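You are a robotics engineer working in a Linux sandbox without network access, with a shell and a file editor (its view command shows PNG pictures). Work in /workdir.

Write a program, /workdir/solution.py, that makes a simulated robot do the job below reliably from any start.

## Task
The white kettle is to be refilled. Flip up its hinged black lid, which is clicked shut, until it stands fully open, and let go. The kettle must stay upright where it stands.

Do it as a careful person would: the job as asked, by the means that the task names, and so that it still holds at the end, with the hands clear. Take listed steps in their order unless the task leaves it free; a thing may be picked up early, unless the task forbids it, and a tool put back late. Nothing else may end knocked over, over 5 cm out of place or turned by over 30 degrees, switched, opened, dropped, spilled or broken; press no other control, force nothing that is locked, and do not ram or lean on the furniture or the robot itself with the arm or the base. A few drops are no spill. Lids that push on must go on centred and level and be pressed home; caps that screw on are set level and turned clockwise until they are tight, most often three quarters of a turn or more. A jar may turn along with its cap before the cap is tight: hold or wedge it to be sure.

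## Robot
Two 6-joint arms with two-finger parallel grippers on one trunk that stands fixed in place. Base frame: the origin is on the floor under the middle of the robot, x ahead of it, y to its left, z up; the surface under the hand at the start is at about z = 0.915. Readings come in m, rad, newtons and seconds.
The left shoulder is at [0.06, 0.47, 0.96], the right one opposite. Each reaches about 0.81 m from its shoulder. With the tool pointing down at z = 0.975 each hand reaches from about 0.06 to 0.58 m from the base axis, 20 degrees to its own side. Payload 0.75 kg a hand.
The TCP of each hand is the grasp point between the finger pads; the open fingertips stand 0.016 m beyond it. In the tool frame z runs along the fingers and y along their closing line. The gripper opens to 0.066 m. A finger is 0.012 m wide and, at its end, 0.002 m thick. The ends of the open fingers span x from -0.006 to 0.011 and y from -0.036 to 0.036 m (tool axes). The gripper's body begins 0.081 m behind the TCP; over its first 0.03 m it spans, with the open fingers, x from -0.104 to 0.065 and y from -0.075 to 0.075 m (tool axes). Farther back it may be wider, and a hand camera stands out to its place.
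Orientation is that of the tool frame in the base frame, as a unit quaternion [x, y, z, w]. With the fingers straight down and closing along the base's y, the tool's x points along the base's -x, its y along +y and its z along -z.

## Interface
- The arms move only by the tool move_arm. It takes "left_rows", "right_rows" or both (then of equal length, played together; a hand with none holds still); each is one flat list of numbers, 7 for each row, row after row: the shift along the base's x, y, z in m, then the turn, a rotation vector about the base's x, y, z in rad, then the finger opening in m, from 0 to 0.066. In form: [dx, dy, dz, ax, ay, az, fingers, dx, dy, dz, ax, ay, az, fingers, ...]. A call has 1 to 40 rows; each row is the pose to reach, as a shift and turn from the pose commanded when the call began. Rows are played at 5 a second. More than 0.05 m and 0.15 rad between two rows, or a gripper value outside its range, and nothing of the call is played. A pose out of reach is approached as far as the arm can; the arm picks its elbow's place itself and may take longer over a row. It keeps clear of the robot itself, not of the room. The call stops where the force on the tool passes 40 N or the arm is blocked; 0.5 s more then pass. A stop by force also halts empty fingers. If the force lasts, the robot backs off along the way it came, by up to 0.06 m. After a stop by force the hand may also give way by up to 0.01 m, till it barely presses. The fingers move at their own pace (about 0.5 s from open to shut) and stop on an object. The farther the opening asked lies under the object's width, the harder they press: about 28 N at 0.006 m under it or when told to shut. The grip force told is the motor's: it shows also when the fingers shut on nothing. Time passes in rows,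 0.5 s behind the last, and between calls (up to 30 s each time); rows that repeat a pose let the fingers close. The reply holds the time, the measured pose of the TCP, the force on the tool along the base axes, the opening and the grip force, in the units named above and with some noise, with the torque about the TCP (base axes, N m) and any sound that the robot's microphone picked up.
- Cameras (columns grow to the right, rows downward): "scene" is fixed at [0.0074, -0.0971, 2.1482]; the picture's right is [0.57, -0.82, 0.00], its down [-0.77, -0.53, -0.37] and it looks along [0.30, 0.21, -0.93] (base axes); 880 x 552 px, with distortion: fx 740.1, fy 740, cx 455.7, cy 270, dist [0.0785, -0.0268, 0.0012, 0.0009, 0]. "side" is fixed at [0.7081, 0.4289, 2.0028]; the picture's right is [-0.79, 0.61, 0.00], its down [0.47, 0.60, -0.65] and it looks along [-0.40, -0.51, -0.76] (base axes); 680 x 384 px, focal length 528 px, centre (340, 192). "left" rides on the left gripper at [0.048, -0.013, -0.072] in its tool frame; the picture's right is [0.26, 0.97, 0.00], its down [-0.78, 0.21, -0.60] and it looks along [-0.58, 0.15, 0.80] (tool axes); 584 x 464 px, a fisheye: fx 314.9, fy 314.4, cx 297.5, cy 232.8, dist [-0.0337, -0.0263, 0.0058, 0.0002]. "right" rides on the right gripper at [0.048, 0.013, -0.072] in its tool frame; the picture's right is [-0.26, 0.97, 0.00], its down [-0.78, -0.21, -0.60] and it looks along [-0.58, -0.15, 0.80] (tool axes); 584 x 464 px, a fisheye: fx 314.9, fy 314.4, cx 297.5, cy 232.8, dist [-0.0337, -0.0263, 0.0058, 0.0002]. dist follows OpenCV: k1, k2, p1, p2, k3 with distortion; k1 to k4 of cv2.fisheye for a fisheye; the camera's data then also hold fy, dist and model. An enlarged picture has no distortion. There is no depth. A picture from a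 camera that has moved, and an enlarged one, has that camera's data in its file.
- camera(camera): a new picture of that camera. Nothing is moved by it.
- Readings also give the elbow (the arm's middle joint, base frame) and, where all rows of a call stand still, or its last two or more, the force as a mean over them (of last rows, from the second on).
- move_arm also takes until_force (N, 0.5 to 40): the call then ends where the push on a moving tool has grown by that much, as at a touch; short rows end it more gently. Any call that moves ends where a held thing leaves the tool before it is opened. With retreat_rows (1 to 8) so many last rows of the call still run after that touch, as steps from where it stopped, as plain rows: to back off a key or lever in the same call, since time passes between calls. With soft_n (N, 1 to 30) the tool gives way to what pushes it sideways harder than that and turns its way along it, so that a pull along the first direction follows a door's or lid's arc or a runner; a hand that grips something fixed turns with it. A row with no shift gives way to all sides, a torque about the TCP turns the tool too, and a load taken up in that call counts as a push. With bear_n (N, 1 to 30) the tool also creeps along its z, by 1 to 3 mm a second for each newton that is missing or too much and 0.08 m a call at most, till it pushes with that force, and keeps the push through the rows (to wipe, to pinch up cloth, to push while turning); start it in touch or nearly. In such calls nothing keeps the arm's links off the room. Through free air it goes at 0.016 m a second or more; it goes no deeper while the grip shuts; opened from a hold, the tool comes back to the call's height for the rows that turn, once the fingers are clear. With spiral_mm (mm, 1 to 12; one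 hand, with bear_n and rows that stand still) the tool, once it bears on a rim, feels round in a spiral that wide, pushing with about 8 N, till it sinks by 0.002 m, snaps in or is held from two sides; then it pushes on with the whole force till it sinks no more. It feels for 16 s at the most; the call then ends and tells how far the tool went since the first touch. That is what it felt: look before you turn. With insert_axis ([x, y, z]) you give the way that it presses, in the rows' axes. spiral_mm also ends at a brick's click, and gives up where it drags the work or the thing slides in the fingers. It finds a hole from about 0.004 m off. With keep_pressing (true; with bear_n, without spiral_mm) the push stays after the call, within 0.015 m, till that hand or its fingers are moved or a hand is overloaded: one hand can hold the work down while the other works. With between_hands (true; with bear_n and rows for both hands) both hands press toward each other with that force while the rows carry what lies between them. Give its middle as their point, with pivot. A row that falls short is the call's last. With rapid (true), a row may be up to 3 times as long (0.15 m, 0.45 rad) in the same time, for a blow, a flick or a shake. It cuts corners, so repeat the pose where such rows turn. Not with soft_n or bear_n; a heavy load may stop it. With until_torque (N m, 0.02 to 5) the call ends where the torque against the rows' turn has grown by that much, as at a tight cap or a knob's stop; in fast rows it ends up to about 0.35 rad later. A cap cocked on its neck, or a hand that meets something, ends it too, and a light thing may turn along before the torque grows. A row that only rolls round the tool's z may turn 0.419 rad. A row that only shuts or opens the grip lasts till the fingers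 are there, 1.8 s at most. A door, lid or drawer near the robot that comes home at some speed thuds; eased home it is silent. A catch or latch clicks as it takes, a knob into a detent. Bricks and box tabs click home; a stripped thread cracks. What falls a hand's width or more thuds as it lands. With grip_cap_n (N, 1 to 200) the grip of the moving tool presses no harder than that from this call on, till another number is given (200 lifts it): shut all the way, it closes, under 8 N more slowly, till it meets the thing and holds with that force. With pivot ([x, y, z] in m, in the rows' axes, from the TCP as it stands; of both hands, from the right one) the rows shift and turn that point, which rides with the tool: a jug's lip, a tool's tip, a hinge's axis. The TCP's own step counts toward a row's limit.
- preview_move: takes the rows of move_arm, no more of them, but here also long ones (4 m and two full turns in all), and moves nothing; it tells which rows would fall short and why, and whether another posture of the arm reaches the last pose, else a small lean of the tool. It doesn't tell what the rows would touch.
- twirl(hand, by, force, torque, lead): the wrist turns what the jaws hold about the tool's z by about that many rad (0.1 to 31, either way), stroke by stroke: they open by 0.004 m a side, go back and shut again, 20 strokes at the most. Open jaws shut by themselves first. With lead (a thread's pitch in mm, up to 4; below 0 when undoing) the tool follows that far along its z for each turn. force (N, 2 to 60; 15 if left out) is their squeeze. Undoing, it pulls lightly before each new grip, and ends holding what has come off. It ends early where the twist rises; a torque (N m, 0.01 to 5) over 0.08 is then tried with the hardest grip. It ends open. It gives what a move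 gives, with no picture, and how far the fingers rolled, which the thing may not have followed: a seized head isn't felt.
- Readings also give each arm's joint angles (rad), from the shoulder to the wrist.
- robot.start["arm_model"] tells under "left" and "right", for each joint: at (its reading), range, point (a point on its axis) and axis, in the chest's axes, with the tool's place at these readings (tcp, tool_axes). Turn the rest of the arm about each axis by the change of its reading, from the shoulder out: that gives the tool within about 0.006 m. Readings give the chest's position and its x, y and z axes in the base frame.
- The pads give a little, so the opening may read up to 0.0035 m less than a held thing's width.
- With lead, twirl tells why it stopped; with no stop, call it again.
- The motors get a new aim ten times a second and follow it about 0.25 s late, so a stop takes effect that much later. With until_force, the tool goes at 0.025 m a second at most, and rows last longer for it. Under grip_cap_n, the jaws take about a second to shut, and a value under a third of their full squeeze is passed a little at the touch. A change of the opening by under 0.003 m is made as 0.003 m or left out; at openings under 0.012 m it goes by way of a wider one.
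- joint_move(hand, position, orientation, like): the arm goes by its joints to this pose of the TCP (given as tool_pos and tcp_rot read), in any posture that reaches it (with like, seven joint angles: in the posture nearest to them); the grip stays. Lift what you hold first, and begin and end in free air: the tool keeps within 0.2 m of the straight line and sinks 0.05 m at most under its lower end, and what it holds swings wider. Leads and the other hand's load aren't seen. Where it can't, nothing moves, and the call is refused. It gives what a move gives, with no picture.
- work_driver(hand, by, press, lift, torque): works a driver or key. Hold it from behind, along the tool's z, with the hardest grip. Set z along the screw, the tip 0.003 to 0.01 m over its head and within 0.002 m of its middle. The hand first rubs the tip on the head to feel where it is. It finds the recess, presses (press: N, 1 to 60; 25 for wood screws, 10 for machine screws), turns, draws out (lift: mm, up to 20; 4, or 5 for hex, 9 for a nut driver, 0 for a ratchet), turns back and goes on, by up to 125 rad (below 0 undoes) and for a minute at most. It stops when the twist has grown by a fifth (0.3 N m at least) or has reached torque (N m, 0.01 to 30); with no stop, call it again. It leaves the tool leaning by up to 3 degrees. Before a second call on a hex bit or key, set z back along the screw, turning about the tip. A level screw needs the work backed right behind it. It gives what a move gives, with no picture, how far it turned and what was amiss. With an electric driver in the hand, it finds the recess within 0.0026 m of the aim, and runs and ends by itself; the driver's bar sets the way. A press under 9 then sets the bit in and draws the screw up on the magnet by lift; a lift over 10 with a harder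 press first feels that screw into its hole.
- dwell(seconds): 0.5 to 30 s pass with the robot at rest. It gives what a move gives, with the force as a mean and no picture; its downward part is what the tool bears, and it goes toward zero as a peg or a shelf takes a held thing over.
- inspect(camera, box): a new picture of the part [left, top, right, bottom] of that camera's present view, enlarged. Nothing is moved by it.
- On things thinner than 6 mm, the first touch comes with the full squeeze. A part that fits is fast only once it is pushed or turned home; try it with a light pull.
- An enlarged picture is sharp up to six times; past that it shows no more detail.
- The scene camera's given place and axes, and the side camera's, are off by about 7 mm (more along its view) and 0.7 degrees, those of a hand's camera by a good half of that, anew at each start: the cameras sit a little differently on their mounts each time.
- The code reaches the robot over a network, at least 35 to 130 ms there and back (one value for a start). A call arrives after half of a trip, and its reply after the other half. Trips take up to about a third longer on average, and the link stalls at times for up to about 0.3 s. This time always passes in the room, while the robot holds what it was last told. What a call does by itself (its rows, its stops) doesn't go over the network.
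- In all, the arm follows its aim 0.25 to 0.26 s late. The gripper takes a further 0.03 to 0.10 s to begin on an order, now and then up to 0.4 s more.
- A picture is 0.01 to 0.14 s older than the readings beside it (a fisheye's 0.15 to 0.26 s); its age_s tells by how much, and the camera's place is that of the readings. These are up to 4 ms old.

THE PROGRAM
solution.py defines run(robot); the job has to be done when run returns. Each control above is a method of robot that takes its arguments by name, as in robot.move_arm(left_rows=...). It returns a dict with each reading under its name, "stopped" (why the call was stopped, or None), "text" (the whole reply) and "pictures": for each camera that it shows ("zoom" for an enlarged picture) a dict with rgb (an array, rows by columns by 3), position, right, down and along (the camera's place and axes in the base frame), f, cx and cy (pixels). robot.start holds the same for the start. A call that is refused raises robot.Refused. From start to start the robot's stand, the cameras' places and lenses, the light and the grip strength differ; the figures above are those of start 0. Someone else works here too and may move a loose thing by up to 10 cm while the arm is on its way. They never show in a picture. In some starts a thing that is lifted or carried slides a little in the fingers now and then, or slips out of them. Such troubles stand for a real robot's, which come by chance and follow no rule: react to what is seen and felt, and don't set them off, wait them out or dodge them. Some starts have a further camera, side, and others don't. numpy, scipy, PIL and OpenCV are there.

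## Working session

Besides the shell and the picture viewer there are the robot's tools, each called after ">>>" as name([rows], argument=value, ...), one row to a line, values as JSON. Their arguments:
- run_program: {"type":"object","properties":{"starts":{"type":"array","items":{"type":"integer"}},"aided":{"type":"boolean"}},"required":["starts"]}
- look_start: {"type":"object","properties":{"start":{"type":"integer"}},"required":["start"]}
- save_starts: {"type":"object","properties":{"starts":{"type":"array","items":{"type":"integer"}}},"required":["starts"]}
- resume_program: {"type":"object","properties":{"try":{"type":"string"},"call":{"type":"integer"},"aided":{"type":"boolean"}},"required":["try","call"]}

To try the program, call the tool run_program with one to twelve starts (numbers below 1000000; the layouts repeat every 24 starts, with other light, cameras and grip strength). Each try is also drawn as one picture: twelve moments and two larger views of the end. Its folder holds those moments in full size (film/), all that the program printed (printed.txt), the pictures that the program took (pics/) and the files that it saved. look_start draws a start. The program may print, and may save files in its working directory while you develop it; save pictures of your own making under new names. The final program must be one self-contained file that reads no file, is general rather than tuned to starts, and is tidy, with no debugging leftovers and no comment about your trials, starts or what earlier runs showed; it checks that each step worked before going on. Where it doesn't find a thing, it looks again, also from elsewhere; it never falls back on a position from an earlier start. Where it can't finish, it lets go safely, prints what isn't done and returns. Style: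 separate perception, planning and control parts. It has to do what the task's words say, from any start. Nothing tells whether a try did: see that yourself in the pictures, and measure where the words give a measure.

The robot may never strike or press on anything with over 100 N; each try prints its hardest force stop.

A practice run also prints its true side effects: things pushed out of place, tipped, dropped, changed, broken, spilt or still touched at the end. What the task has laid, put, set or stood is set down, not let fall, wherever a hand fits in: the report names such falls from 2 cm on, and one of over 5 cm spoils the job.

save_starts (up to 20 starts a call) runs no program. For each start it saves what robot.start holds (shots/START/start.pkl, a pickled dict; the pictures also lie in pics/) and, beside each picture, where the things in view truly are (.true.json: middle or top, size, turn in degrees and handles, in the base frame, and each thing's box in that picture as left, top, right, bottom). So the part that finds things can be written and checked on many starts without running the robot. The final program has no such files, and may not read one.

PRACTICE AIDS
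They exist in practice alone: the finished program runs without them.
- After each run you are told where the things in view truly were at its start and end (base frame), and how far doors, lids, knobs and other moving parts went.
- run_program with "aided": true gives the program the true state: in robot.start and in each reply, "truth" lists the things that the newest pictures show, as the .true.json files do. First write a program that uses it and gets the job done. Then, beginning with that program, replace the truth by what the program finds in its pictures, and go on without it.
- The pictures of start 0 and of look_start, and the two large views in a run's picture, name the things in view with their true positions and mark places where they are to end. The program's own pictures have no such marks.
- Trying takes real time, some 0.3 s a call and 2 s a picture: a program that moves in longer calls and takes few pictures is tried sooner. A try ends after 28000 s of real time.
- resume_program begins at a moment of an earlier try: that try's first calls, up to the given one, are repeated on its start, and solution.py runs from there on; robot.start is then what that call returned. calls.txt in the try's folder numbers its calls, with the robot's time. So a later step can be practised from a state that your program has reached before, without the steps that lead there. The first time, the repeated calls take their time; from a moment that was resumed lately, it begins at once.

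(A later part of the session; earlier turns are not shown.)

View /workdir/dev/v.png

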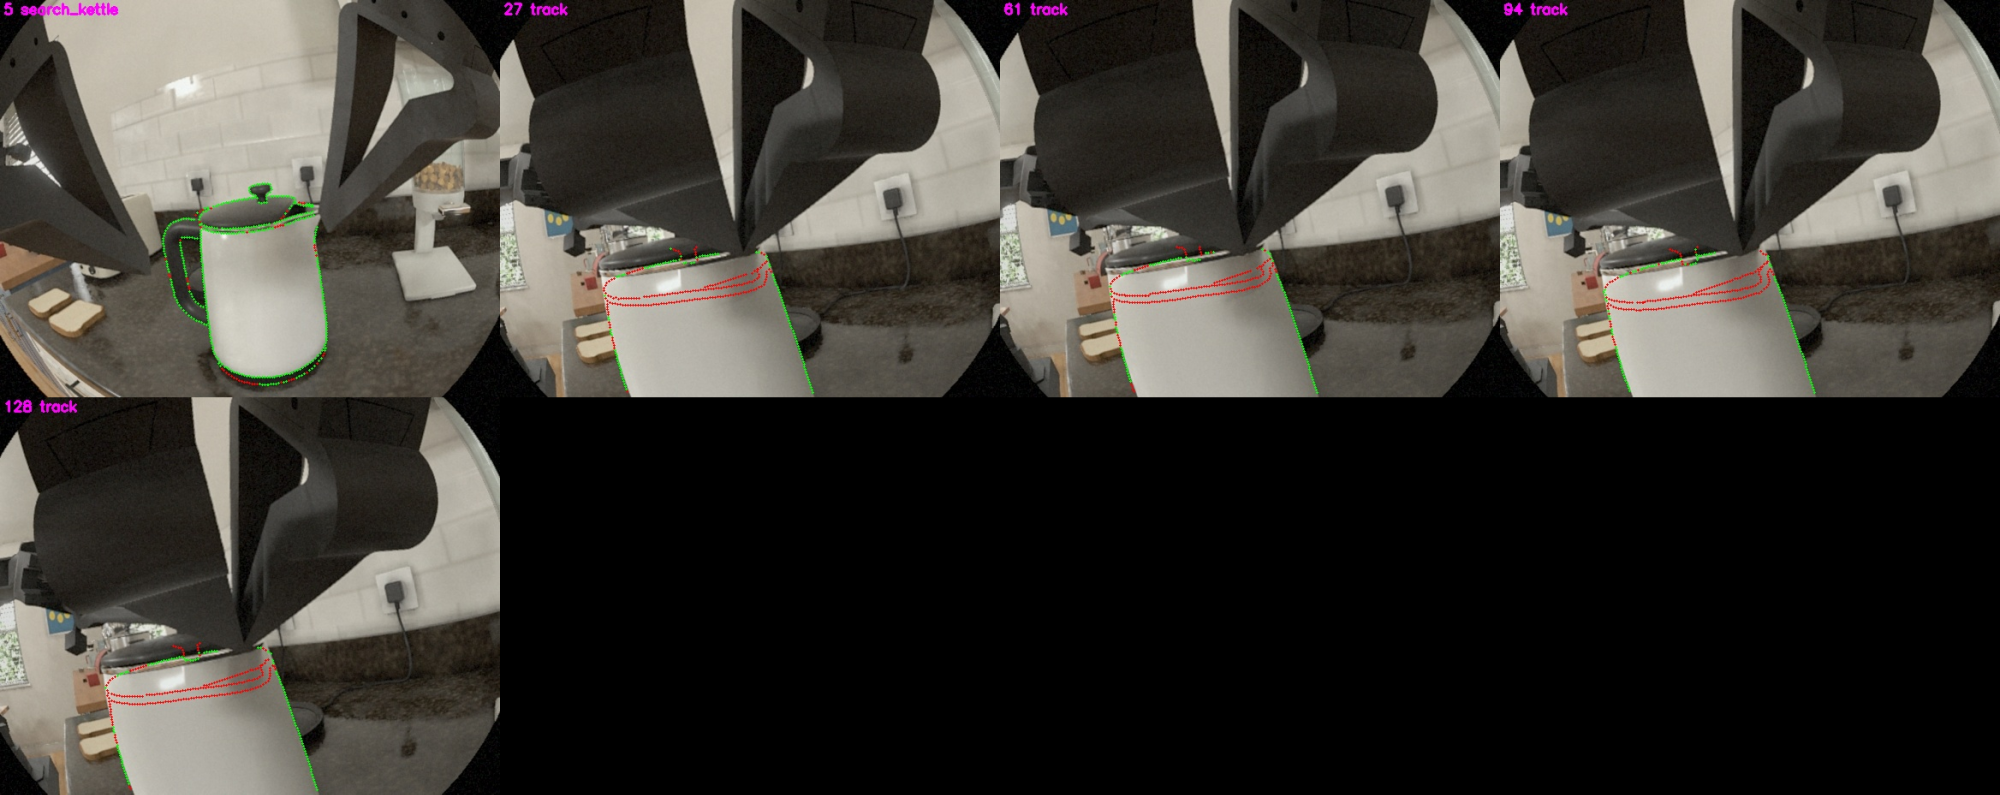

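```bash
cd /workdir; cat dev/mk.sh; wc -l dev/src/*; cat dev/src/a_head.py dev/src/b_models.py
```

```text
#!/bin/sh
# mk.sh [d|f]: builds dev/sol.py; d also writes a debug solution.py, f the final one
cd /workdir && cat dev/src/[a-y]_*.py > dev/sol.py
[ "$1" = d ] && cat dev/sol.py dev/src/z_debug.py > solution.py
[ "$1" = f ] && cp dev/sol.py solution.py
exit 0
   84 dev/src/a_head.py
  165 dev/src/b_models.py
  262 dev/src/c_vision.py
  187 dev/src/d_plan.py
  106 dev/src/e_control.py
  259 dev/src/f_job.py
  107 dev/src/z_debug.py
 1170 total
"""Flips up the hinged lid of the white kettle and leaves it standing fully open.

The kettle is found by fitting a model of its shape to the cameras' pictures. One hand, the
worker, pinches the lid's knob, pulls the catch open and swings the lid to its stop. The camera of
the other hand, the watcher, measures the lid's angle and the kettle's stance after every step.

Lengths are in metres and angles in radians unless a name or comment says otherwise.
"""
from dataclasses import dataclass, replace
from functools import cached_property
from itertools import product

import cv2
import numpy as np
from scipy.spatial.transform import Rotation

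DEG = np.pi / 180
MM = 1e-3
X, Y, Z = np.eye(3)
COUNTER_Z = 0.915


class Setback(Exception):
    """A step did not work."""


# ================================================================================================
# Geometry
# ================================================================================================

def unit(vector):
    return vector / np.linalg.norm(vector, axis=-1, keepdims=True)


def rotation(vector):
    return Rotation.from_rotvec(vector).as_matrix()


def turn_between(start, end):
    """The rotation vector that takes one orientation to another."""
    return Rotation.from_matrix(end @ start.T).as_rotvec()


def pointing(azimuth, pitch):
    """The tool orientation with that heading and downward pitch: jaws level, camera below."""
    return rotation(azimuth * Z) @ rotation((np.pi / 2 + pitch) * Y)


@dataclass(frozen=True)
class Pose:
    p: np.ndarray
    R: np.ndarray

    def to_world(self, points):
        return points @ self.R.T + self.p

    def to_local(self, points):
        return (points - self.p) @ self.R

    def __matmul__(self, local):
        return Pose(self.to_world(local.p), self.R @ local.R)

    def inverse(self):
        return Pose(-self.p @ self.R, self.R.T)

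    def shifted(self, shift):
        return Pose(self.p + shift, self.R)

    def backed(self, distance):
        """Drawn back along its own z."""
        return self.shifted(-distance * self.R[:, 2])

    def turned(self, vector, about):
        turn = rotation(vector)
        return Pose(about + turn @ (self.p - about), turn @ self.R)

    def path_to(self, goal, step, turn_step):
        """Evenly spaced poses up to the goal, at most step and turn_step apart."""
        shift, turn = goal.p - self.p, turn_between(self.R, goal.R)
        count = int(max(np.linalg.norm(shift) / step, np.linalg.norm(turn) / turn_step)) + 1
        return [Pose(self.p + part * shift, rotation(part * turn) @ self.R)
                for part in np.arange(1, count + 1) / count]


# ================================================================================================
# Perception: shape models
# ================================================================================================
# The kettle's frame lies in the middle of its foot: x along the hinge, y toward the handle, z up.

HINGE = np.array([0.0, 0.062, 0.199])
KNOB = np.array([0.0, -0.013, 0.222])
KNOB_WIDTH = 0.023
RIM_CENTRE = np.array([0.0, 0.0, 0.196])
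LID_OPEN = 82 * DEG

BACKGROUND, FOOT, BODY, RIM, MOUTH, HANDLE, BARREL, LID, LID_KNOB, FINGER, PALM = range(11)
BRIGHTNESS_RANK = np.array([0, 0, 2, 1, 0, 0, 0, 0, 0, -1, -1])


def revolve(profile, sectors):
    """A grid of surface points from (radius, height) pairs; the first sector points along -y."""
    radius, height = np.transpose(profile)
    angle = np.linspace(0, 2 * np.pi, sectors + 1)
    return np.stack([np.outer(radius, np.sin(angle)), np.outer(radius, -np.cos(angle)),
                     np.outer(height, np.ones_like(angle))], axis=-1)


def tube(path, radius):
    """A grid of surface points round a path in the y-z plane."""
    centres = np.insert(path, 0, 0, axis=1)[:, None]
    across = np.cross(X, unit(np.gradient(centres, axis=0)))
    angle = np.linspace(0, 2 * np.pi, 15)[:, None]
    return centres + radius * (np.sin(angle) * across - np.cos(angle) * X)


def rounded(corners, setback):
    """Points along a line through the corners, with its inner corners rounded off."""
    corners, t = np.array(corners, float), np.linspace(0, 1, 8)[:, None]
    points = [corners[0]]
    for before, corner, after in zip(corners, corners[1:], corners[2:]):
        enter, leave = (corner + setback * unit(end - corner) for end in (before, after))
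        points += list(np.linspace(points[-1], enter, 7)[1:-1])
        points += list((1 - t) ** 2 * enter + 2 * t * (1 - t) * corner + t ** 2 * leave)
    return np.vstack([points, np.linspace(points[-1], corners[-1], 5)[1:]])


def mesh(parts):
    """Four-cornered faces in metres, and their labels, from (label, grid in mm) pairs."""
    faces = [np.stack([g[:-1, :-1], g[:-1, 1:], g[1:, 1:], g[1:, :-1]], axis=2).reshape(-1, 4, 3)
             for _, g in parts]
    return np.vstack(faces) * MM, np.repeat([label for label, _ in parts], [len(f) for f in faces])


def kettle_mesh():
    """The kettle with its lid shut, drawn in millimetres."""
    def with_spout(profile):
        grid = revolve(profile, 60)
        off_spout = np.arctan2(grid[..., 0], -grid[..., 1]) / (15.5 * DEG)
        near_top = np.clip((grid[..., 2] - 153) / 43, 0, 1)
        grid[..., :2] *= 1 + 0.355 * (np.exp(-off_spout ** 2) * near_top ** 1.6)[..., None]
        return grid

    heights = np.r_[np.linspace(16, 170, 17), 176, 182, 186, 192.1]
    radii = np.interp(heights, [16, 28, 50, 110, 170, 192.1], [78.6, 78.6, 76.5, 70.7, 63.6, 59.7])
    lid = revolve([(0, 192.4), (20, 192.4), (40, 192.4), (53.5, 192.4), (54.7, 196.4),
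                   (59.3, 196.4), (60, 199.1), (56.8, 202.4), (52, 203.8), (46, 205), (38.6, 206),
                   (30, 206.9), (20.5, 207.5), (10.4, 207.9), (0, 208)], 60)
    lid[..., :2] /= np.maximum(lid[5, :, 1] / -41, 1)[:, None]  # cut straight across at the spout
    knob = revolve([(5.6, 207.2), (5.1, 211), (5.4, 215.7), (8.9, 217.1), (10.8, 218.2),
                    (11.8, 220), (11.9, 222), (11.4, 224.4), (10, 225.7), (7.3, 226.3),
                    (0, 226.5)], 24)
    barrel = revolve([(0, -14.5), *((3.6, x) for x in np.linspace(-14.5, 14.5, 7)), (0, 14.5)], 12)
    return mesh([
        (FOOT, revolve([(77.5, 0), (77.5, 8), (77.5, 16)], 48)),
        (BODY, with_spout(np.c_[radii, heights])),
        (RIM, with_spout([(59.7, 192.1), (60.2, 192.8), (60.3, 195.5), (59, 196.6), (56, 195.5)])),
        (MOUTH, with_spout([(56, 195.5), (48, 191), (36, 187), (20, 185), (0, 185)])),
        (HANDLE, tube(rounded([(60, 176.6), (122, 183.2), (127.2, 51), (73, 37)], 34), 11.8)),
        (BARREL, barrel[..., [2, 0, 1]] + HINGE / MM),
        (LID, lid),
        (LID_KNOB, knob + KNOB * Y / MM)])


def finger_mesh(opening):
    """Both fingers in the tool frame, drawn in millimetres."""
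    def loft(front, back, sections):
        grid = np.linspace(front + front[:1], back + back[:1], sections)
        return grid[:, ::-1] + opening / MM / 2 * Y

    blade = loft([(-2, -0.3, 15.3), (6.6, 0, 16.5), (6.8, 1, 16.5), (-2, 1, 15.3)],
                 [(-21.7, 5.1, -37), (16.6, 6.3, -37), (17.9, 23.4, -37), (-21.7, 23, -37)], 9)
    root = loft([(-22, 5, -38), (27, 7, -38), (27, 30, -38), (-22, 30, -38)],
                [(-31, 7, -60), (28, 8, -60), (28, 32, -60), (-31, 32, -60)], 4)
    return mesh([(label, grid) for label, side in ((FINGER, blade), (PALM, root))
                 for grid in (side, side[:, ::-1] * [1, -1, 1])])


KETTLE_FACES, KETTLE_LABELS = kettle_mesh()


@dataclass(frozen=True)
class Kettle:
    """The kettle's state. A step is a shift of its top, a turn about it and a swing of the lid."""
    body: Pose
    lid_angle: float = 0.0

    @property
    def lid(self):
        """The frame that carries the points of the shut lid to where they are now."""
        return self.body.turned(-self.lid_angle * self.body.R[:, 0], self.body.to_world(HINGE))

    @property
    def knob(self):
        return self.lid.to_world(KNOB)

    @property
    def knob_way(self):
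        """The direction in which the knob goes as the lid opens."""
        return unit(np.cross(self.knob - self.body.to_world(HINGE), self.body.R[:, 0]))

    @property
    def top(self):
        return self.body.to_world(RIM_CENTRE)

    @property
    def yaw(self):
        return np.arctan2(self.body.R[1, 0], self.body.R[0, 0])

    @property
    def tilt(self):
        return np.arccos(min(self.body.R[2, 2], 1))

    def faces(self):
        on_lid = (KETTLE_LABELS >= LID)[:, None, None]
        return (np.where(on_lid, self.lid.to_world(KETTLE_FACES), self.body.to_world(KETTLE_FACES)),
                KETTLE_LABELS)

    def stepped(self, step):
        return Kettle(self.body.turned(step[3:6], self.top).shifted(step[:3]),
                      self.lid_angle + step[6])

    def sensitivity(self, points, labels, directions):
        """How far each point goes along its direction for a unit of each part of a step."""
        swing = np.cross(points - self.body.to_world(HINGE), self.body.R[:, 0])
        return np.c_[directions, np.cross(points - self.top, directions),
                     np.sum(swing * directions, axis=1) * (labels >= LID)]

    @staticmethod
    def standing(x, y, yaw, lid_angle=0.0):
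        return Kettle(Pose(np.array([x, y, COUNTER_Z]), rotation(yaw * Z)), lid_angle)


@dataclass(frozen=True)
class Fingers:
    """A hand's fingers as its own camera sees them. A step is a shift."""
    tool: Pose
    opening: float

    def faces(self):
        faces, labels = finger_mesh(self.opening)
        return self.tool.to_world(faces), labels

    def stepped(self, step):
        return replace(self, tool=self.tool.shifted(step))

    def sensitivity(self, points, labels, directions):
        return directions
```

```bash
cd /workdir; cat dev/src/c_vision.py
```

```text
# ================================================================================================
# Perception: pictures and model fitting
# ================================================================================================

MIN_SUPPORT = 0.5
MIN_FINGER_SUPPORT = 0.58
SHAPE_ERROR = 0.25 * MM
IMAGE_CIRCLE = 0.93  # a fisheye's picture is black beyond this many focal lengths from its centre


class View:
    """A picture with its camera model, and a mask of where it doesn't show the room."""

    def __init__(self, picture, shift=0.0):
        self.rgb = picture["rgb"]
        self.size = np.array(self.rgb.shape[1::-1])
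        axes = np.array([picture["right"], picture["down"], picture["along"]], float).T
        self.camera = Pose(np.array(picture["position"], float) + shift, axes)
        self.focal = np.array([picture["f"], picture.get("fy", picture["f"])], float)
        self.centre = np.array([picture["cx"], picture["cy"]], float)
        self.fisheye = picture.get("model") == "fisheye"
        self.dist = np.array(picture.get("dist", np.zeros(5)), float)
        rows, columns = np.indices(self.rgb.shape[:2])
        off_centre = np.hypot(columns - self.centre[0], rows - self.centre[1]) / self.focal[0]
        self.hidden = self.fisheye & (off_centre > IMAGE_CIRCLE)

    @cached_property
    def colour(self):
        """The smoothed logarithm of the picture, in which contrast doesn't depend on the light."""
        return cv2.GaussianBlur(np.log(self.rgb.astype(np.float32) + 25), (0, 0), 0.8)

    @cached_property
    def whiteness(self):
        return self.colour.min(axis=2)

    def project(self, points):
        local = self.camera.to_local(points)
        if self.fisheye:
            radius = np.linalg.norm(local[..., :2], axis=-1, keepdims=True) + 1e-12
            angle = np.arctan2(radius, local[..., 2:])
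            flat = local[..., :2] / radius * angle * np.polyval([*self.dist[::-1], 1], angle ** 2)
        else:
            k1, k2, p1, p2, k3 = self.dist
            flat = local[..., :2] / local[..., 2:]
            square = np.sum(flat ** 2, axis=-1, keepdims=True)
            skew = 2 * (flat @ [p2, p1])[..., None]
            flat = flat * (np.polyval([k3, k2, k1, 1], square) + skew) + square * [p2, p1]
        return flat * self.focal + self.centre

    def rays(self, pixels):
        """Unit vectors through the pixels, found by inverting the projection."""
        flat = (pixels - self.centre) / self.focal
        for _ in range(6):
            radius = np.linalg.norm(flat, axis=-1, keepdims=True) + 1e-12
            depth = radius / np.tan(radius) if self.fisheye else np.ones_like(radius)
            rays = unit(np.concatenate([flat, depth], axis=-1)) @ self.camera.R.T
            flat = flat + (pixels - self.project(self.camera.p + rays)) / self.focal
        return rays

    def shows(self, point):
        ahead = unit(self.camera.to_local(point))[2] > 0.5
        return ahead and np.all(np.abs(self.project(point) - self.size / 2) < self.size / 2)

    def paint(self, model):
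        """Images of the model's part labels and of their distances from the camera."""
        faces, labels = model.faces()
        sight = faces.mean(axis=1) - self.camera.p
        distance = np.linalg.norm(sight, axis=1)
        normals = np.cross(faces[:, 2] - faces[:, 0], faces[:, 3] - faces[:, 1])
        seen = np.flatnonzero((np.sum(normals * sight, axis=1) < 0)
                              & (sight @ self.camera.R[:, 2] > 0.2 * distance))
        seen = seen[np.argsort(-distance[seen])]
        index = np.full(self.hidden.shape, -1, np.int32)
        for face, corners in zip(seen, np.round(self.project(faces[seen]) * 16).astype(np.int32)):
            cv2.fillConvexPoly(index, corners, int(face), cv2.LINE_8, shift=4)
        return np.append(labels, BACKGROUND).astype(np.uint8)[index], np.append(distance, 9)[index]

    def hide(self, model, margin):
        covered = (self.paint(model)[0] != BACKGROUND).astype(np.uint8)
        self.hidden |= cv2.dilate(covered, np.ones((2 * margin + 1,) * 2, np.uint8)) > 0


@dataclass(frozen=True)
class Outline:
    """Points on the borders between a model's parts, as a view should show them."""
    pixels: np.ndarray
    normals: np.ndarray
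    points: np.ndarray
    labels: np.ndarray
    contrast: np.ndarray  # +1 where it is brighter outside, -1 where darker, 0 where unknown


def trace_outline(view, model):
    parts, distance = view.paint(model)
    pixels, normals = [np.empty((0, 2))], [np.empty((0, 2))]
    for label in range(FOOT, FINGER + 1):
        region = (parts == label).astype(np.uint8)
        for border in cv2.findContours(region, cv2.RETR_LIST, cv2.CHAIN_APPROX_NONE)[0]:
            border = border[:, 0].astype(float)
            along = np.roll(border, -3, axis=0) - np.roll(border, 3, axis=0)
            smooth = (np.roll(border, 1, axis=0) + border + np.roll(border, -1, axis=0)) / 3
            inside = np.all((smooth > 4) & (smooth < view.size - 5), axis=1)
            keep = np.flatnonzero(inside & (np.linalg.norm(along, axis=1) > 5))[::3]
            pixels.append(smooth[keep])
            normals.append(unit(along[keep])[:, ::-1] * [-1, 1])
    pixels, normals = np.vstack(pixels), np.vstack(normals)
    inner, outer = (tuple(np.round(pixels + reach * normals).astype(int).T[::-1])
                    for reach in (-0.5, 1.6))
    own = (parts[inner] != parts[outer]) & (distance[inner] < distance[outer]) & ~view.hidden[inner]
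    contrast = np.sign(BRIGHTNESS_RANK[parts[outer]] - BRIGHTNESS_RANK[parts[inner]])
    points = view.camera.p + view.rays(pixels) * distance[inner][:, None]
    return Outline(pixels[own], normals[own], points[own], parts[inner][own], contrast[own])


def find_edges(view, outline, reach):
    """Offsets along each outline normal, and how clearly (0 to 1) the picture has an edge there."""
    steps = np.arange(-reach - 2, reach + 3)
    across = outline.pixels[:, None] + steps[:, None] * outline.normals[:, None]
    along = (outline.normals[:, ::-1] * [1, -1])[:, None]
    profile = np.mean([cv2.remap(view.colour, (across + side * along).astype(np.float32), None,
                                 cv2.INTER_LINEAR, borderMode=cv2.BORDER_REPLICATE)
                       for side in (-2, 0, 2)], axis=0)
    change = profile[:, 2:] - profile[:, :-2]
    contrast = outline.contrast[:, None]
    strength = np.linalg.norm(change, axis=2) / np.sqrt(3) * (contrast * change.mean(axis=2) >= 0)
    before, here, after = strength[:, :-2], strength[:, 1:-1], strength[:, 2:]
    peak = (here > before) & (here >= after)
    offsets = steps[2:-2] + peak * (after - before) / np.maximum(2 * here - before - after, 1e-9) / 2
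    clear = np.where(contrast == 0, 0.12, 0.3)
    return offsets, peak * here ** 2 / (here ** 2 + clear ** 2)


@dataclass(frozen=True)
class Fit:
    model: object
    labels: np.ndarray
    matched: np.ndarray  # for each outline point, 0 to 1: whether an edge was found on it

    def support(self, *labels):
        """The share of the outline of these parts (or of all) that the picture bears out."""
        chosen = self.matched[np.isin(self.labels, labels)] if labels else self.matched
        return chosen.sum() / (len(chosen) + 5)

    def score(self):
        """Grows with each outline point that is borne out, and falls with each that is not."""
        return np.sum(self.matched - 0.4)


def fit_model(view, model, spread, doubt):
    """Pulls the model's outline onto the picture's edges.

    spread is how far each part of the model's step may be off, doubt the same in pixels.
    """
    stiffness = np.diag(1 / np.square(spread))
    total = np.zeros(len(spread))
    for blur in [*np.geomspace(doubt, 1.2, int(2 + 3 * np.log(doubt))), 1.2]:
        outline = trace_outline(view, model)
        if len(outline.pixels) < 20:
            return Fit(model, outline.labels, np.zeros(len(outline.labels)))
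        scale = view.focal[0] / np.linalg.norm(outline.points - view.camera.p, axis=1)
        leeway = np.hypot(blur, scale * SHAPE_ERROR)
        offsets, clarity = find_edges(view, outline, int(2.5 * leeway.max() + 2))
        motion = np.stack([view.project(outline.points + 1e-5 * axis) - view.project(outline.points)
                           for axis in (X, Y, Z)], axis=1) / 1e-5
        jacobian = model.sensitivity(outline.points, outline.labels,
                                     np.sum(motion * outline.normals[:, None], axis=2))
        step = np.zeros(len(spread))
        for _ in range(5):
            misses = (offsets - (jacobian @ step)[:, None]) / leeway[:, None]
            likely = clarity * np.exp(-0.5 * misses ** 2)
            evidence = likely.sum(axis=1)
            wanted = np.sum(likely * offsets, axis=1) / (evidence + 1e-9)
            matched = evidence / (evidence + 0.25)
            weighted = jacobian.T * matched / (6 * leeway ** 2 + 6)
            step = np.linalg.solve(weighted @ jacobian + stiffness,
                                   weighted @ wanted - stiffness @ total)
        model, total = model.stepped(step), total + step
    return Fit(model, outline.labels, matched)


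def match_template(view, kettle, reach):
    """Slides the kettle's light and dark pattern over the picture, up to reach from its place.

    Returns the best correlation and the kettle swung about the camera to where that was.
    """
    parts = view.paint(kettle)[0]
    scale = view.focal[0] / np.linalg.norm(kettle.top - view.camera.p)
    shrink = max(1, int(scale * 2.5 * MM))
    rim = np.ones((int(scale * 0.02) | 1,) * 2, np.uint8)
    mask = cv2.dilate((parts != BACKGROUND).astype(np.uint8), rim)
    left, top, width, height = cv2.boundingRect(mask)
    if not np.any(parts == BODY):
        return 0.0, kettle
    margin = int(scale * reach / shrink + 1) * shrink
    whiteness = np.pad(view.whiteness, margin, mode="edge")
    area = whiteness[top:top + height + 2 * margin, left:left + width + 2 * margin]
    box = np.s_[top:top + height, left:left + width]
    area, pattern, mask = (cv2.blur(image.astype(np.float32), (shrink + 1,) * 2)[::shrink, ::shrink]
                           for image in (area, BRIGHTNESS_RANK[parts[box]], mask[box]))
    scores = cv2.matchTemplate(area, pattern, cv2.TM_CCOEFF_NORMED, mask=mask.round())
    scores = np.nan_to_num(scores, posinf=0, neginf=0)
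    offset = np.array(np.unravel_index(scores.argmax(), scores.shape)[::-1]) * shrink - margin
    middle = kettle.body.to_world(RIM_CENTRE * 0.7)
    swing = np.cross(unit(middle - view.camera.p), view.rays(view.project(middle) + offset))
    return scores.max(), replace(kettle, body=kettle.body.turned(swing, view.camera.p))


def all_round(kettle, count):
    """The kettle turned about its own axis, in count equal steps."""
    axis = kettle.body.R[:, 2]
    return [replace(kettle, body=kettle.body.turned(angle * axis, kettle.top))
            for angle in np.arange(count) * 2 * np.pi / count]


def fit_kettle(view, guess, shift, turn, lid=1e-4):
    """Fits the kettle from a guess that may be off by about this shift, turn and lid angle."""
    scale = view.focal[0] / np.linalg.norm(guess.top - view.camera.p)
    doubt = np.clip(scale * (shift + 0.05 * (turn + lid)) / 2.5, 2, 25)
    return fit_model(view, guess, [shift] * 3 + [turn] * 3 + [lid], doubt)


def best_of(fits):
    return max(fits, key=Fit.score, default=None)


def refit_kettle(view, guess, shift, turn):
    """Fits the kettle from a close view, in which a small shift moves the outline far."""
    across = view.camera.R[:, :2] * 0.7 * shift
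    bodies = (guess.body.shifted(across @ offset) for offset in product((-1, 0, 1), repeat=2))
    return best_of(fit_kettle(view, replace(guess, body=body), shift, turn, turn / 3)
                   for body in bodies)


def fit_any_lid(view, guess, shift, turn):
    """Fits a kettle whose body is about known and whose lid may stand at any angle."""
    return best_of(fit_kettle(view, replace(guess, lid_angle=angle), shift, turn, 4 * DEG)
                   for angle in np.linspace(0, LID_OPEN, 10))


def search_kettle(view, guesses, reach):
    """The kettle, if it is within reach of any of the guesses, at any yaw and lid angle."""
    matches = [match_template(view, turned, reach) for guess in guesses if view.shows(guess.top)
               for turned in all_round(guess, 4)]
    places = []
    for correlation, kettle in sorted(matches, key=lambda match: -match[0]):
        if correlation > 0.4 and all(np.linalg.norm(kettle.top - k.top) > 0.05 for k in places):
            places.append(kettle)
    rough = best_of(fit_kettle(view, kettle, 0.02, 6 * DEG) for kettle in places[:6])
    if rough is None:
        return None
    turned = best_of(fit_kettle(view, kettle, 0.01, 10 * DEG) for kettle in all_round(rough.model, 16))
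    fit = fit_any_lid(view, turned.model, 0.01, 4 * DEG)
    return fit.model if fit.support() > MIN_SUPPORT else None


def find_fingers(view, fingers):
    """The fingers where the picture shows them, or None; they need a light background."""
    fit = best_of(fit_model(view, fingers.stepped(view.camera.R @ offset * MM), [0.004] * 3, 8)
                  for offset in product((-9, -3, 3, 9), (-9, -3, 3, 9), (-14, -7, 0, 7, 14)))
    return fit.model if fit.support() > MIN_FINGER_SUPPORT else None
```

```bash
cd /workdir; cat dev/src/d_plan.py dev/src/e_control.py
```

```text
# ================================================================================================
# Planning
# ================================================================================================

PAD = np.array([0.0, 0.0, 0.01])  # between the middles of the finger pads, in the tool frame
FINGERTIP = np.array([0.007, 0.0, 0.016])  # the lower corner of the shut fingers, likewise
IN_SPOUT = np.array([0.003, -0.053, 0.191])  # where that corner is to lie in the kettle's frame
WRIST = np.array([0.0, 0.0, -0.2])
EASY_STRETCH = 0.53  # from shoulder to wrist; beyond it, joint friction reads as a large force
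VIEWING_STRETCH = 0.555
MAX_STRETCH = 0.595
HAND_BOXES = np.array([[(-104, -75, -200), (65, 75, -81)],  # gripper body
                       [(30, -28, -81), (63, 28, -70)],  # camera
                       [(-31, -65, -81), (28, 65, -38)]]) * MM  # roots of the open fingers


def tool_pose(readings, side):
    return Pose(np.array(readings[f"{side}_tool_pos"]),
                Rotation.from_quat(readings[f"{side}_tcp_rot"]).as_matrix())


class Kinematics:
    """One arm's joint model, and its camera's pose in the tool frame."""

    def __init__(self, start, side):
        model, chest = start["arm_model"][side], np.array(start["chest position"])
        self.used = np.flatnonzero(np.linalg.norm(model["axis"], axis=1))
        self.rest = np.array(model["at"])[self.used]
        self.limits = np.array(model["range"])[self.used].T
        self.points = np.array(model["point"])[self.used] + chest
        self.axes = unit(np.array(model["axis"])[self.used])
        self.tool = Pose(model["tcp"] + chest,
                         Rotation.from_matrix(np.transpose(model["tool_axes"])).as_matrix())
        self.shoulder = self.points[1]
        self.mount = tool_pose(start, side).inverse() @ View(start["pictures"][side]).camera

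    def forward(self, joints):
        """The tool's pose and its Jacobian."""
        link, points, axes = Pose(np.zeros(3), np.eye(3)), [], []
        turns = rotation(self.axes * (joints - self.rest)[:, None])
        for point, axis, turn in zip(self.points, self.axes, turns):
            points.append(link.to_world(point))
            axes.append(link.R @ axis)
            link = link @ Pose(point - turn @ point, turn)
        tool = link @ self.tool
        return tool, np.hstack([np.cross(axes, tool.p - points), axes]).T

    def inverse(self, pose, joints):
        """The joint angles nearest to the given ones that come closest to the pose."""
        for _ in range(60):
            tool, jacobian = self.forward(joints)
            error = np.r_[pose.p - tool.p, turn_between(tool.R, pose.R)]
            if np.linalg.norm(error) < 1e-5:
                break
            step = np.linalg.solve(jacobian.T @ jacobian + 1e-4 * np.eye(6), jacobian.T @ error)
            joints = np.clip(joints + step / max(1, np.abs(step).max() / 0.3), *self.limits)
        return joints

    def stretch(self, pose):
        return np.linalg.norm(pose.to_world(WRIST) - self.shoulder)

    def follows(self, poses):
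        """Whether the arm gets through the poses off its limits and with its wrist bent."""
        joints = self.rest
        for pose in poses:
            joints = self.inverse(pose, joints)
            missed = np.linalg.norm(self.forward(joints)[0].p - pose.p) > 0.001
            if missed or np.abs(joints - self.limits).min() < 0.12 or joints[4] < 0.3:
                return False
        return True


@dataclass(frozen=True)
class Grip:
    """A way of holding the knob, in the lid's frame.

    The jaws keep their place on the knob. The hand pivots about their closing line, from one
    pitch with the lid shut to another with it open, which keeps it clear of the kettle.
    """
    side: str
    azimuth: float
    pitch_shut: float
    pitch_open: float

    def tool(self, kettle, back=0.0):
        """The tool's pose on the knob, or that far back from it."""
        pitch = np.interp(kettle.lid_angle, [0, LID_OPEN], [self.pitch_shut, self.pitch_open])
        axes = kettle.lid.R @ pointing(self.azimuth, pitch)
        return Pose(kettle.knob - axes @ (PAD + back * Z), axes)


def swing_stages(kettle):
    return [replace(kettle, lid_angle=angle) for angle in np.linspace(0, LID_OPEN, 6)]


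def clearance(tool, points):
    """The least distance between the points and the hand behind its fingers."""
    local = tool.to_local(points)[:, None]
    outside = np.maximum(HAND_BOXES[:, 0] - local, local - HAND_BOXES[:, 1])
    return np.linalg.norm(np.maximum(outside, 0), axis=2).min()


def plan_grip(kettle, kinematics):
    """The hand and grip that take the lid through its whole swing most easily."""
    stages = swing_stages(kettle)
    surfaces = [stage.faces()[0][::3, 0] for stage in stages]
    options = []
    for side, azimuth, shut, opened in product(kinematics, np.arange(-180, 180, 6) * DEG,
                                               np.arange(22, 43, 4) * DEG,
                                               np.arange(20, 81, 15) * DEG):
        grip = Grip(side, azimuth, shut, opened)
        if kinematics[side].stretch(grip.tool(stages[0])) > MAX_STRETCH:
            continue
        tools = [grip.tool(stage) for stage in stages]
        stretch = max(map(kinematics[side].stretch, tools))
        if stretch < MAX_STRETCH:
            room = min(map(clearance, tools, surfaces))
            if room > 0.003:
                cost = max(stretch - EASY_STRETCH, 0) + 0.1 * stretch - min(room, 0.015)
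                options.append((cost, grip, tools))
    for _, grip, tools in sorted(options, key=lambda option: option[0]):
        if kinematics[grip.side].follows(tools):
            return grip
    raise Setback("the lid is out of reach")


def plan_hold(kettle, kinematics):
    """The pose, in the kettle's frame, in which shut fingers lie across the spout's rim."""
    for azimuth in np.arange(45, 136, 15) * DEG:
        axes = pointing(azimuth, 26 * DEG)
        hold = Pose(IN_SPOUT - axes @ FINGERTIP, axes)
        tool = kettle.body @ hold
        if kinematics.stretch(tool) < MAX_STRETCH and kinematics.follows([tool]):
            return hold
    return None


def best_viewpoint(kinematics, target, pitch, distances, cost):
    """Of the tool poses of that pitch whose camera looks at the target, the cheapest in reach."""
    options = []
    for azimuth, distance in product(np.arange(-120, 121, 5) * DEG, distances):
        axes = pointing(azimuth, pitch)
        tool = Pose(target - axes @ kinematics.mount.to_world(distance * Z), axes)
        if kinematics.stretch(tool) < VIEWING_STRETCH:
            options.append((cost(tool) + 2 * distance, tool))
    for price, tool in sorted(options, key=lambda option: option[0]):
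        if np.isfinite(price) and kinematics.follows([tool]):
            return tool
    raise Setback("no place to look at the kettle from is in reach")


def plan_survey(kinematics):
    """Where a hand's camera sees the middle of the counter from afar."""
    middle = np.array([0.45, 0, COUNTER_Z + 0.1])
    return best_viewpoint(kinematics, middle, 62 * DEG, [0.45], kinematics.stretch)


def plan_backdrops(kettle, kinematics):
    """Poses above and short of the kettle in which the fingers have the wall behind them."""
    for height, pitch in ((0.12, 22 * DEG), (0.2, 12 * DEG), (0.12, 28 * DEG)):
        yield best_viewpoint(kinematics, kettle.top + height * Z, pitch, [0.25], kinematics.stretch)


def plan_overview(kettle, grip, kinematics):
    """Where the worker sees the whole kettle before it closes in."""
    heading = grip.tool(kettle).R[:, 2]
    return best_viewpoint(kinematics, kettle.top - 0.04 * Z, 60 * DEG, [0.31],
                          lambda tool: -tool.R[:, 2] @ heading)


def plan_watch(kettle, grip, kinematics):
    """Where the watcher sees the lid most nearly side on, and is out of the worker's way."""
    worker = np.vstack([grip.tool(stage).to_world(np.outer([0.5, 0.75, 1], WRIST))
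                        for stage in swing_stages(kettle)])

    def cost(tool):
        camera = tool @ kinematics.mount
        hand = tool.to_world(np.outer([0, 0.5, 1], WRIST))
        apart = np.linalg.norm(hand[:, None] - worker, axis=2).min()
        off_sight = np.linalg.norm(camera.to_local(worker)[:, :2], axis=1).min()
        oblique = abs(camera.R[:, 2] @ kettle.body.R[:, 1])
        hampered = max(oblique, 0.4) + 20 * max(0.08 - off_sight, 0) - 0.1 * apart
        return hampered if apart > 0.2 else np.inf

    return best_viewpoint(kinematics, kettle.top - 0.02 * Z, 52 * DEG, [0.31, 0.36, 0.41, 0.46], cost)


# ================================================================================================
# Control
# ================================================================================================

JAWS_OPEN = 0.066
FIRM_GRIP, LIGHT_GRIP = 20, 10  # N
JOINT_SLACK = np.array([3, 12, 6, 4, 3, 4]) * 1e-3  # how far a joint's aim leads before it moves
MAX_ROWS = 36


def take_picture(robot, camera, shift=0):
    return View(robot.camera(camera=camera)["pictures"][camera], shift)


class Arm:
    """One arm with its camera. Its moves allow for the sag and friction of the soft joints."""

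    def __init__(self, robot, side):
        self.robot, self.side = robot, side
        self.kinematics = Kinematics(robot.start, side)
        self.read(robot.start)
        self.home = self.command = self.pose
        self.opening = JAWS_OPEN
        self.sag = np.zeros(6)  # how far each joint hangs behind its aim in free air
        self.slack = np.zeros(6)  # how much of each joint's slack is taken up, and which way
        self.strained = False
        self.camera_error = None

    def read(self, reply):
        self.pose = tool_pose(reply, self.side)
        self.joints = np.array(reply[f"{self.side}_joint angles"])[self.kinematics.used]
        self.width = reply[f"{self.side}_grip_width"]

    def play(self, commands, **options):
        """Sends tool poses as they are. Returns whether all of them were played."""
        for first in range(0, len(commands), MAX_ROWS):
            batch = commands[first:first + MAX_ROWS]
            rows = [[*(pose.p - self.command.p), *turn_between(self.command.R, pose.R), self.opening]
                    for pose in batch]
            reply = self.robot.move_arm(**{f"{self.side}_rows": np.ravel(rows).tolist()}, **options)
            self.read(reply)
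            if reply["stopped"] or "out of reach" in reply["text"]:
                self.command = self.pose
                return False
            self.command = batch[-1]
        return True

    def move(self, *goals, step=0.01):
        """Goes straight from goal to goal, leading each joint by its slack in the way it turns."""
        joints = self.kinematics.inverse(self.pose, self.joints)
        if not self.strained:
            self.sag = self.kinematics.inverse(self.command, joints) - joints - self.slack
        self.strained = False
        commands = []
        for start, goal in zip([self.pose, *goals], goals):
            for pose in start.path_to(goal, step, 0.08):
                before, joints = joints, self.kinematics.inverse(pose, joints)
                self.slack = np.clip(self.slack + 8 * (joints - before), -JOINT_SLACK, JOINT_SLACK)
                commands.append(self.kinematics.forward(joints + self.sag + self.slack)[0])
        return self.play(commands + commands[-1:])

    def strain(self, shift):
        """Shifts the aim against something that holds the tool; the next move takes that back."""
        self.strained = True
        goal = self.command.shifted(shift)
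        return self.play(self.command.path_to(goal, 0.002, np.inf) + [goal])

    def travel(self, goal):
        """A move through free air that has to arrive."""
        for _ in range(3):
            if self.move(goal, step=0.025) and np.linalg.norm(self.pose.p - goal.p) < 0.025:
                return
        raise Setback(f"the {self.side} hand was held up on its way")

    def settle(self):
        """Waits until the joints have stopped creeping toward their aim."""
        for _ in range(6):
            before = self.pose
            self.play([self.command] * 2)
            if np.linalg.norm(self.pose.p - before.p) < 0.4 * MM:
                return

    def set_jaws(self, opening, force=FIRM_GRIP):
        self.opening = opening
        self.play([self.command] * 6, grip_cap_n=force)

    def look(self):
        """A new picture from the hand's camera, with the fingers masked."""
        known = self.camera_error is not None
        view = take_picture(self.robot, self.side, self.pose.R @ self.camera_error if known else 0)
        view.hide(Fingers(self.pose, self.width), 4 if known else 16)
        return view

    def calibrate_camera(self, poses):
        """Measures, once, how the camera sits on its mount from where it shows the fingers."""
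        if self.camera_error is not None:
            return
        for pose in poses:
            self.travel(pose)
            fingers = find_fingers(take_picture(self.robot, self.side), Fingers(self.pose, self.width))
            if fingers:
                self.camera_error = -self.pose.to_local(fingers.tool.p)
                return
        raise Setback(f"the {self.side} camera does not show its fingers clearly")
```

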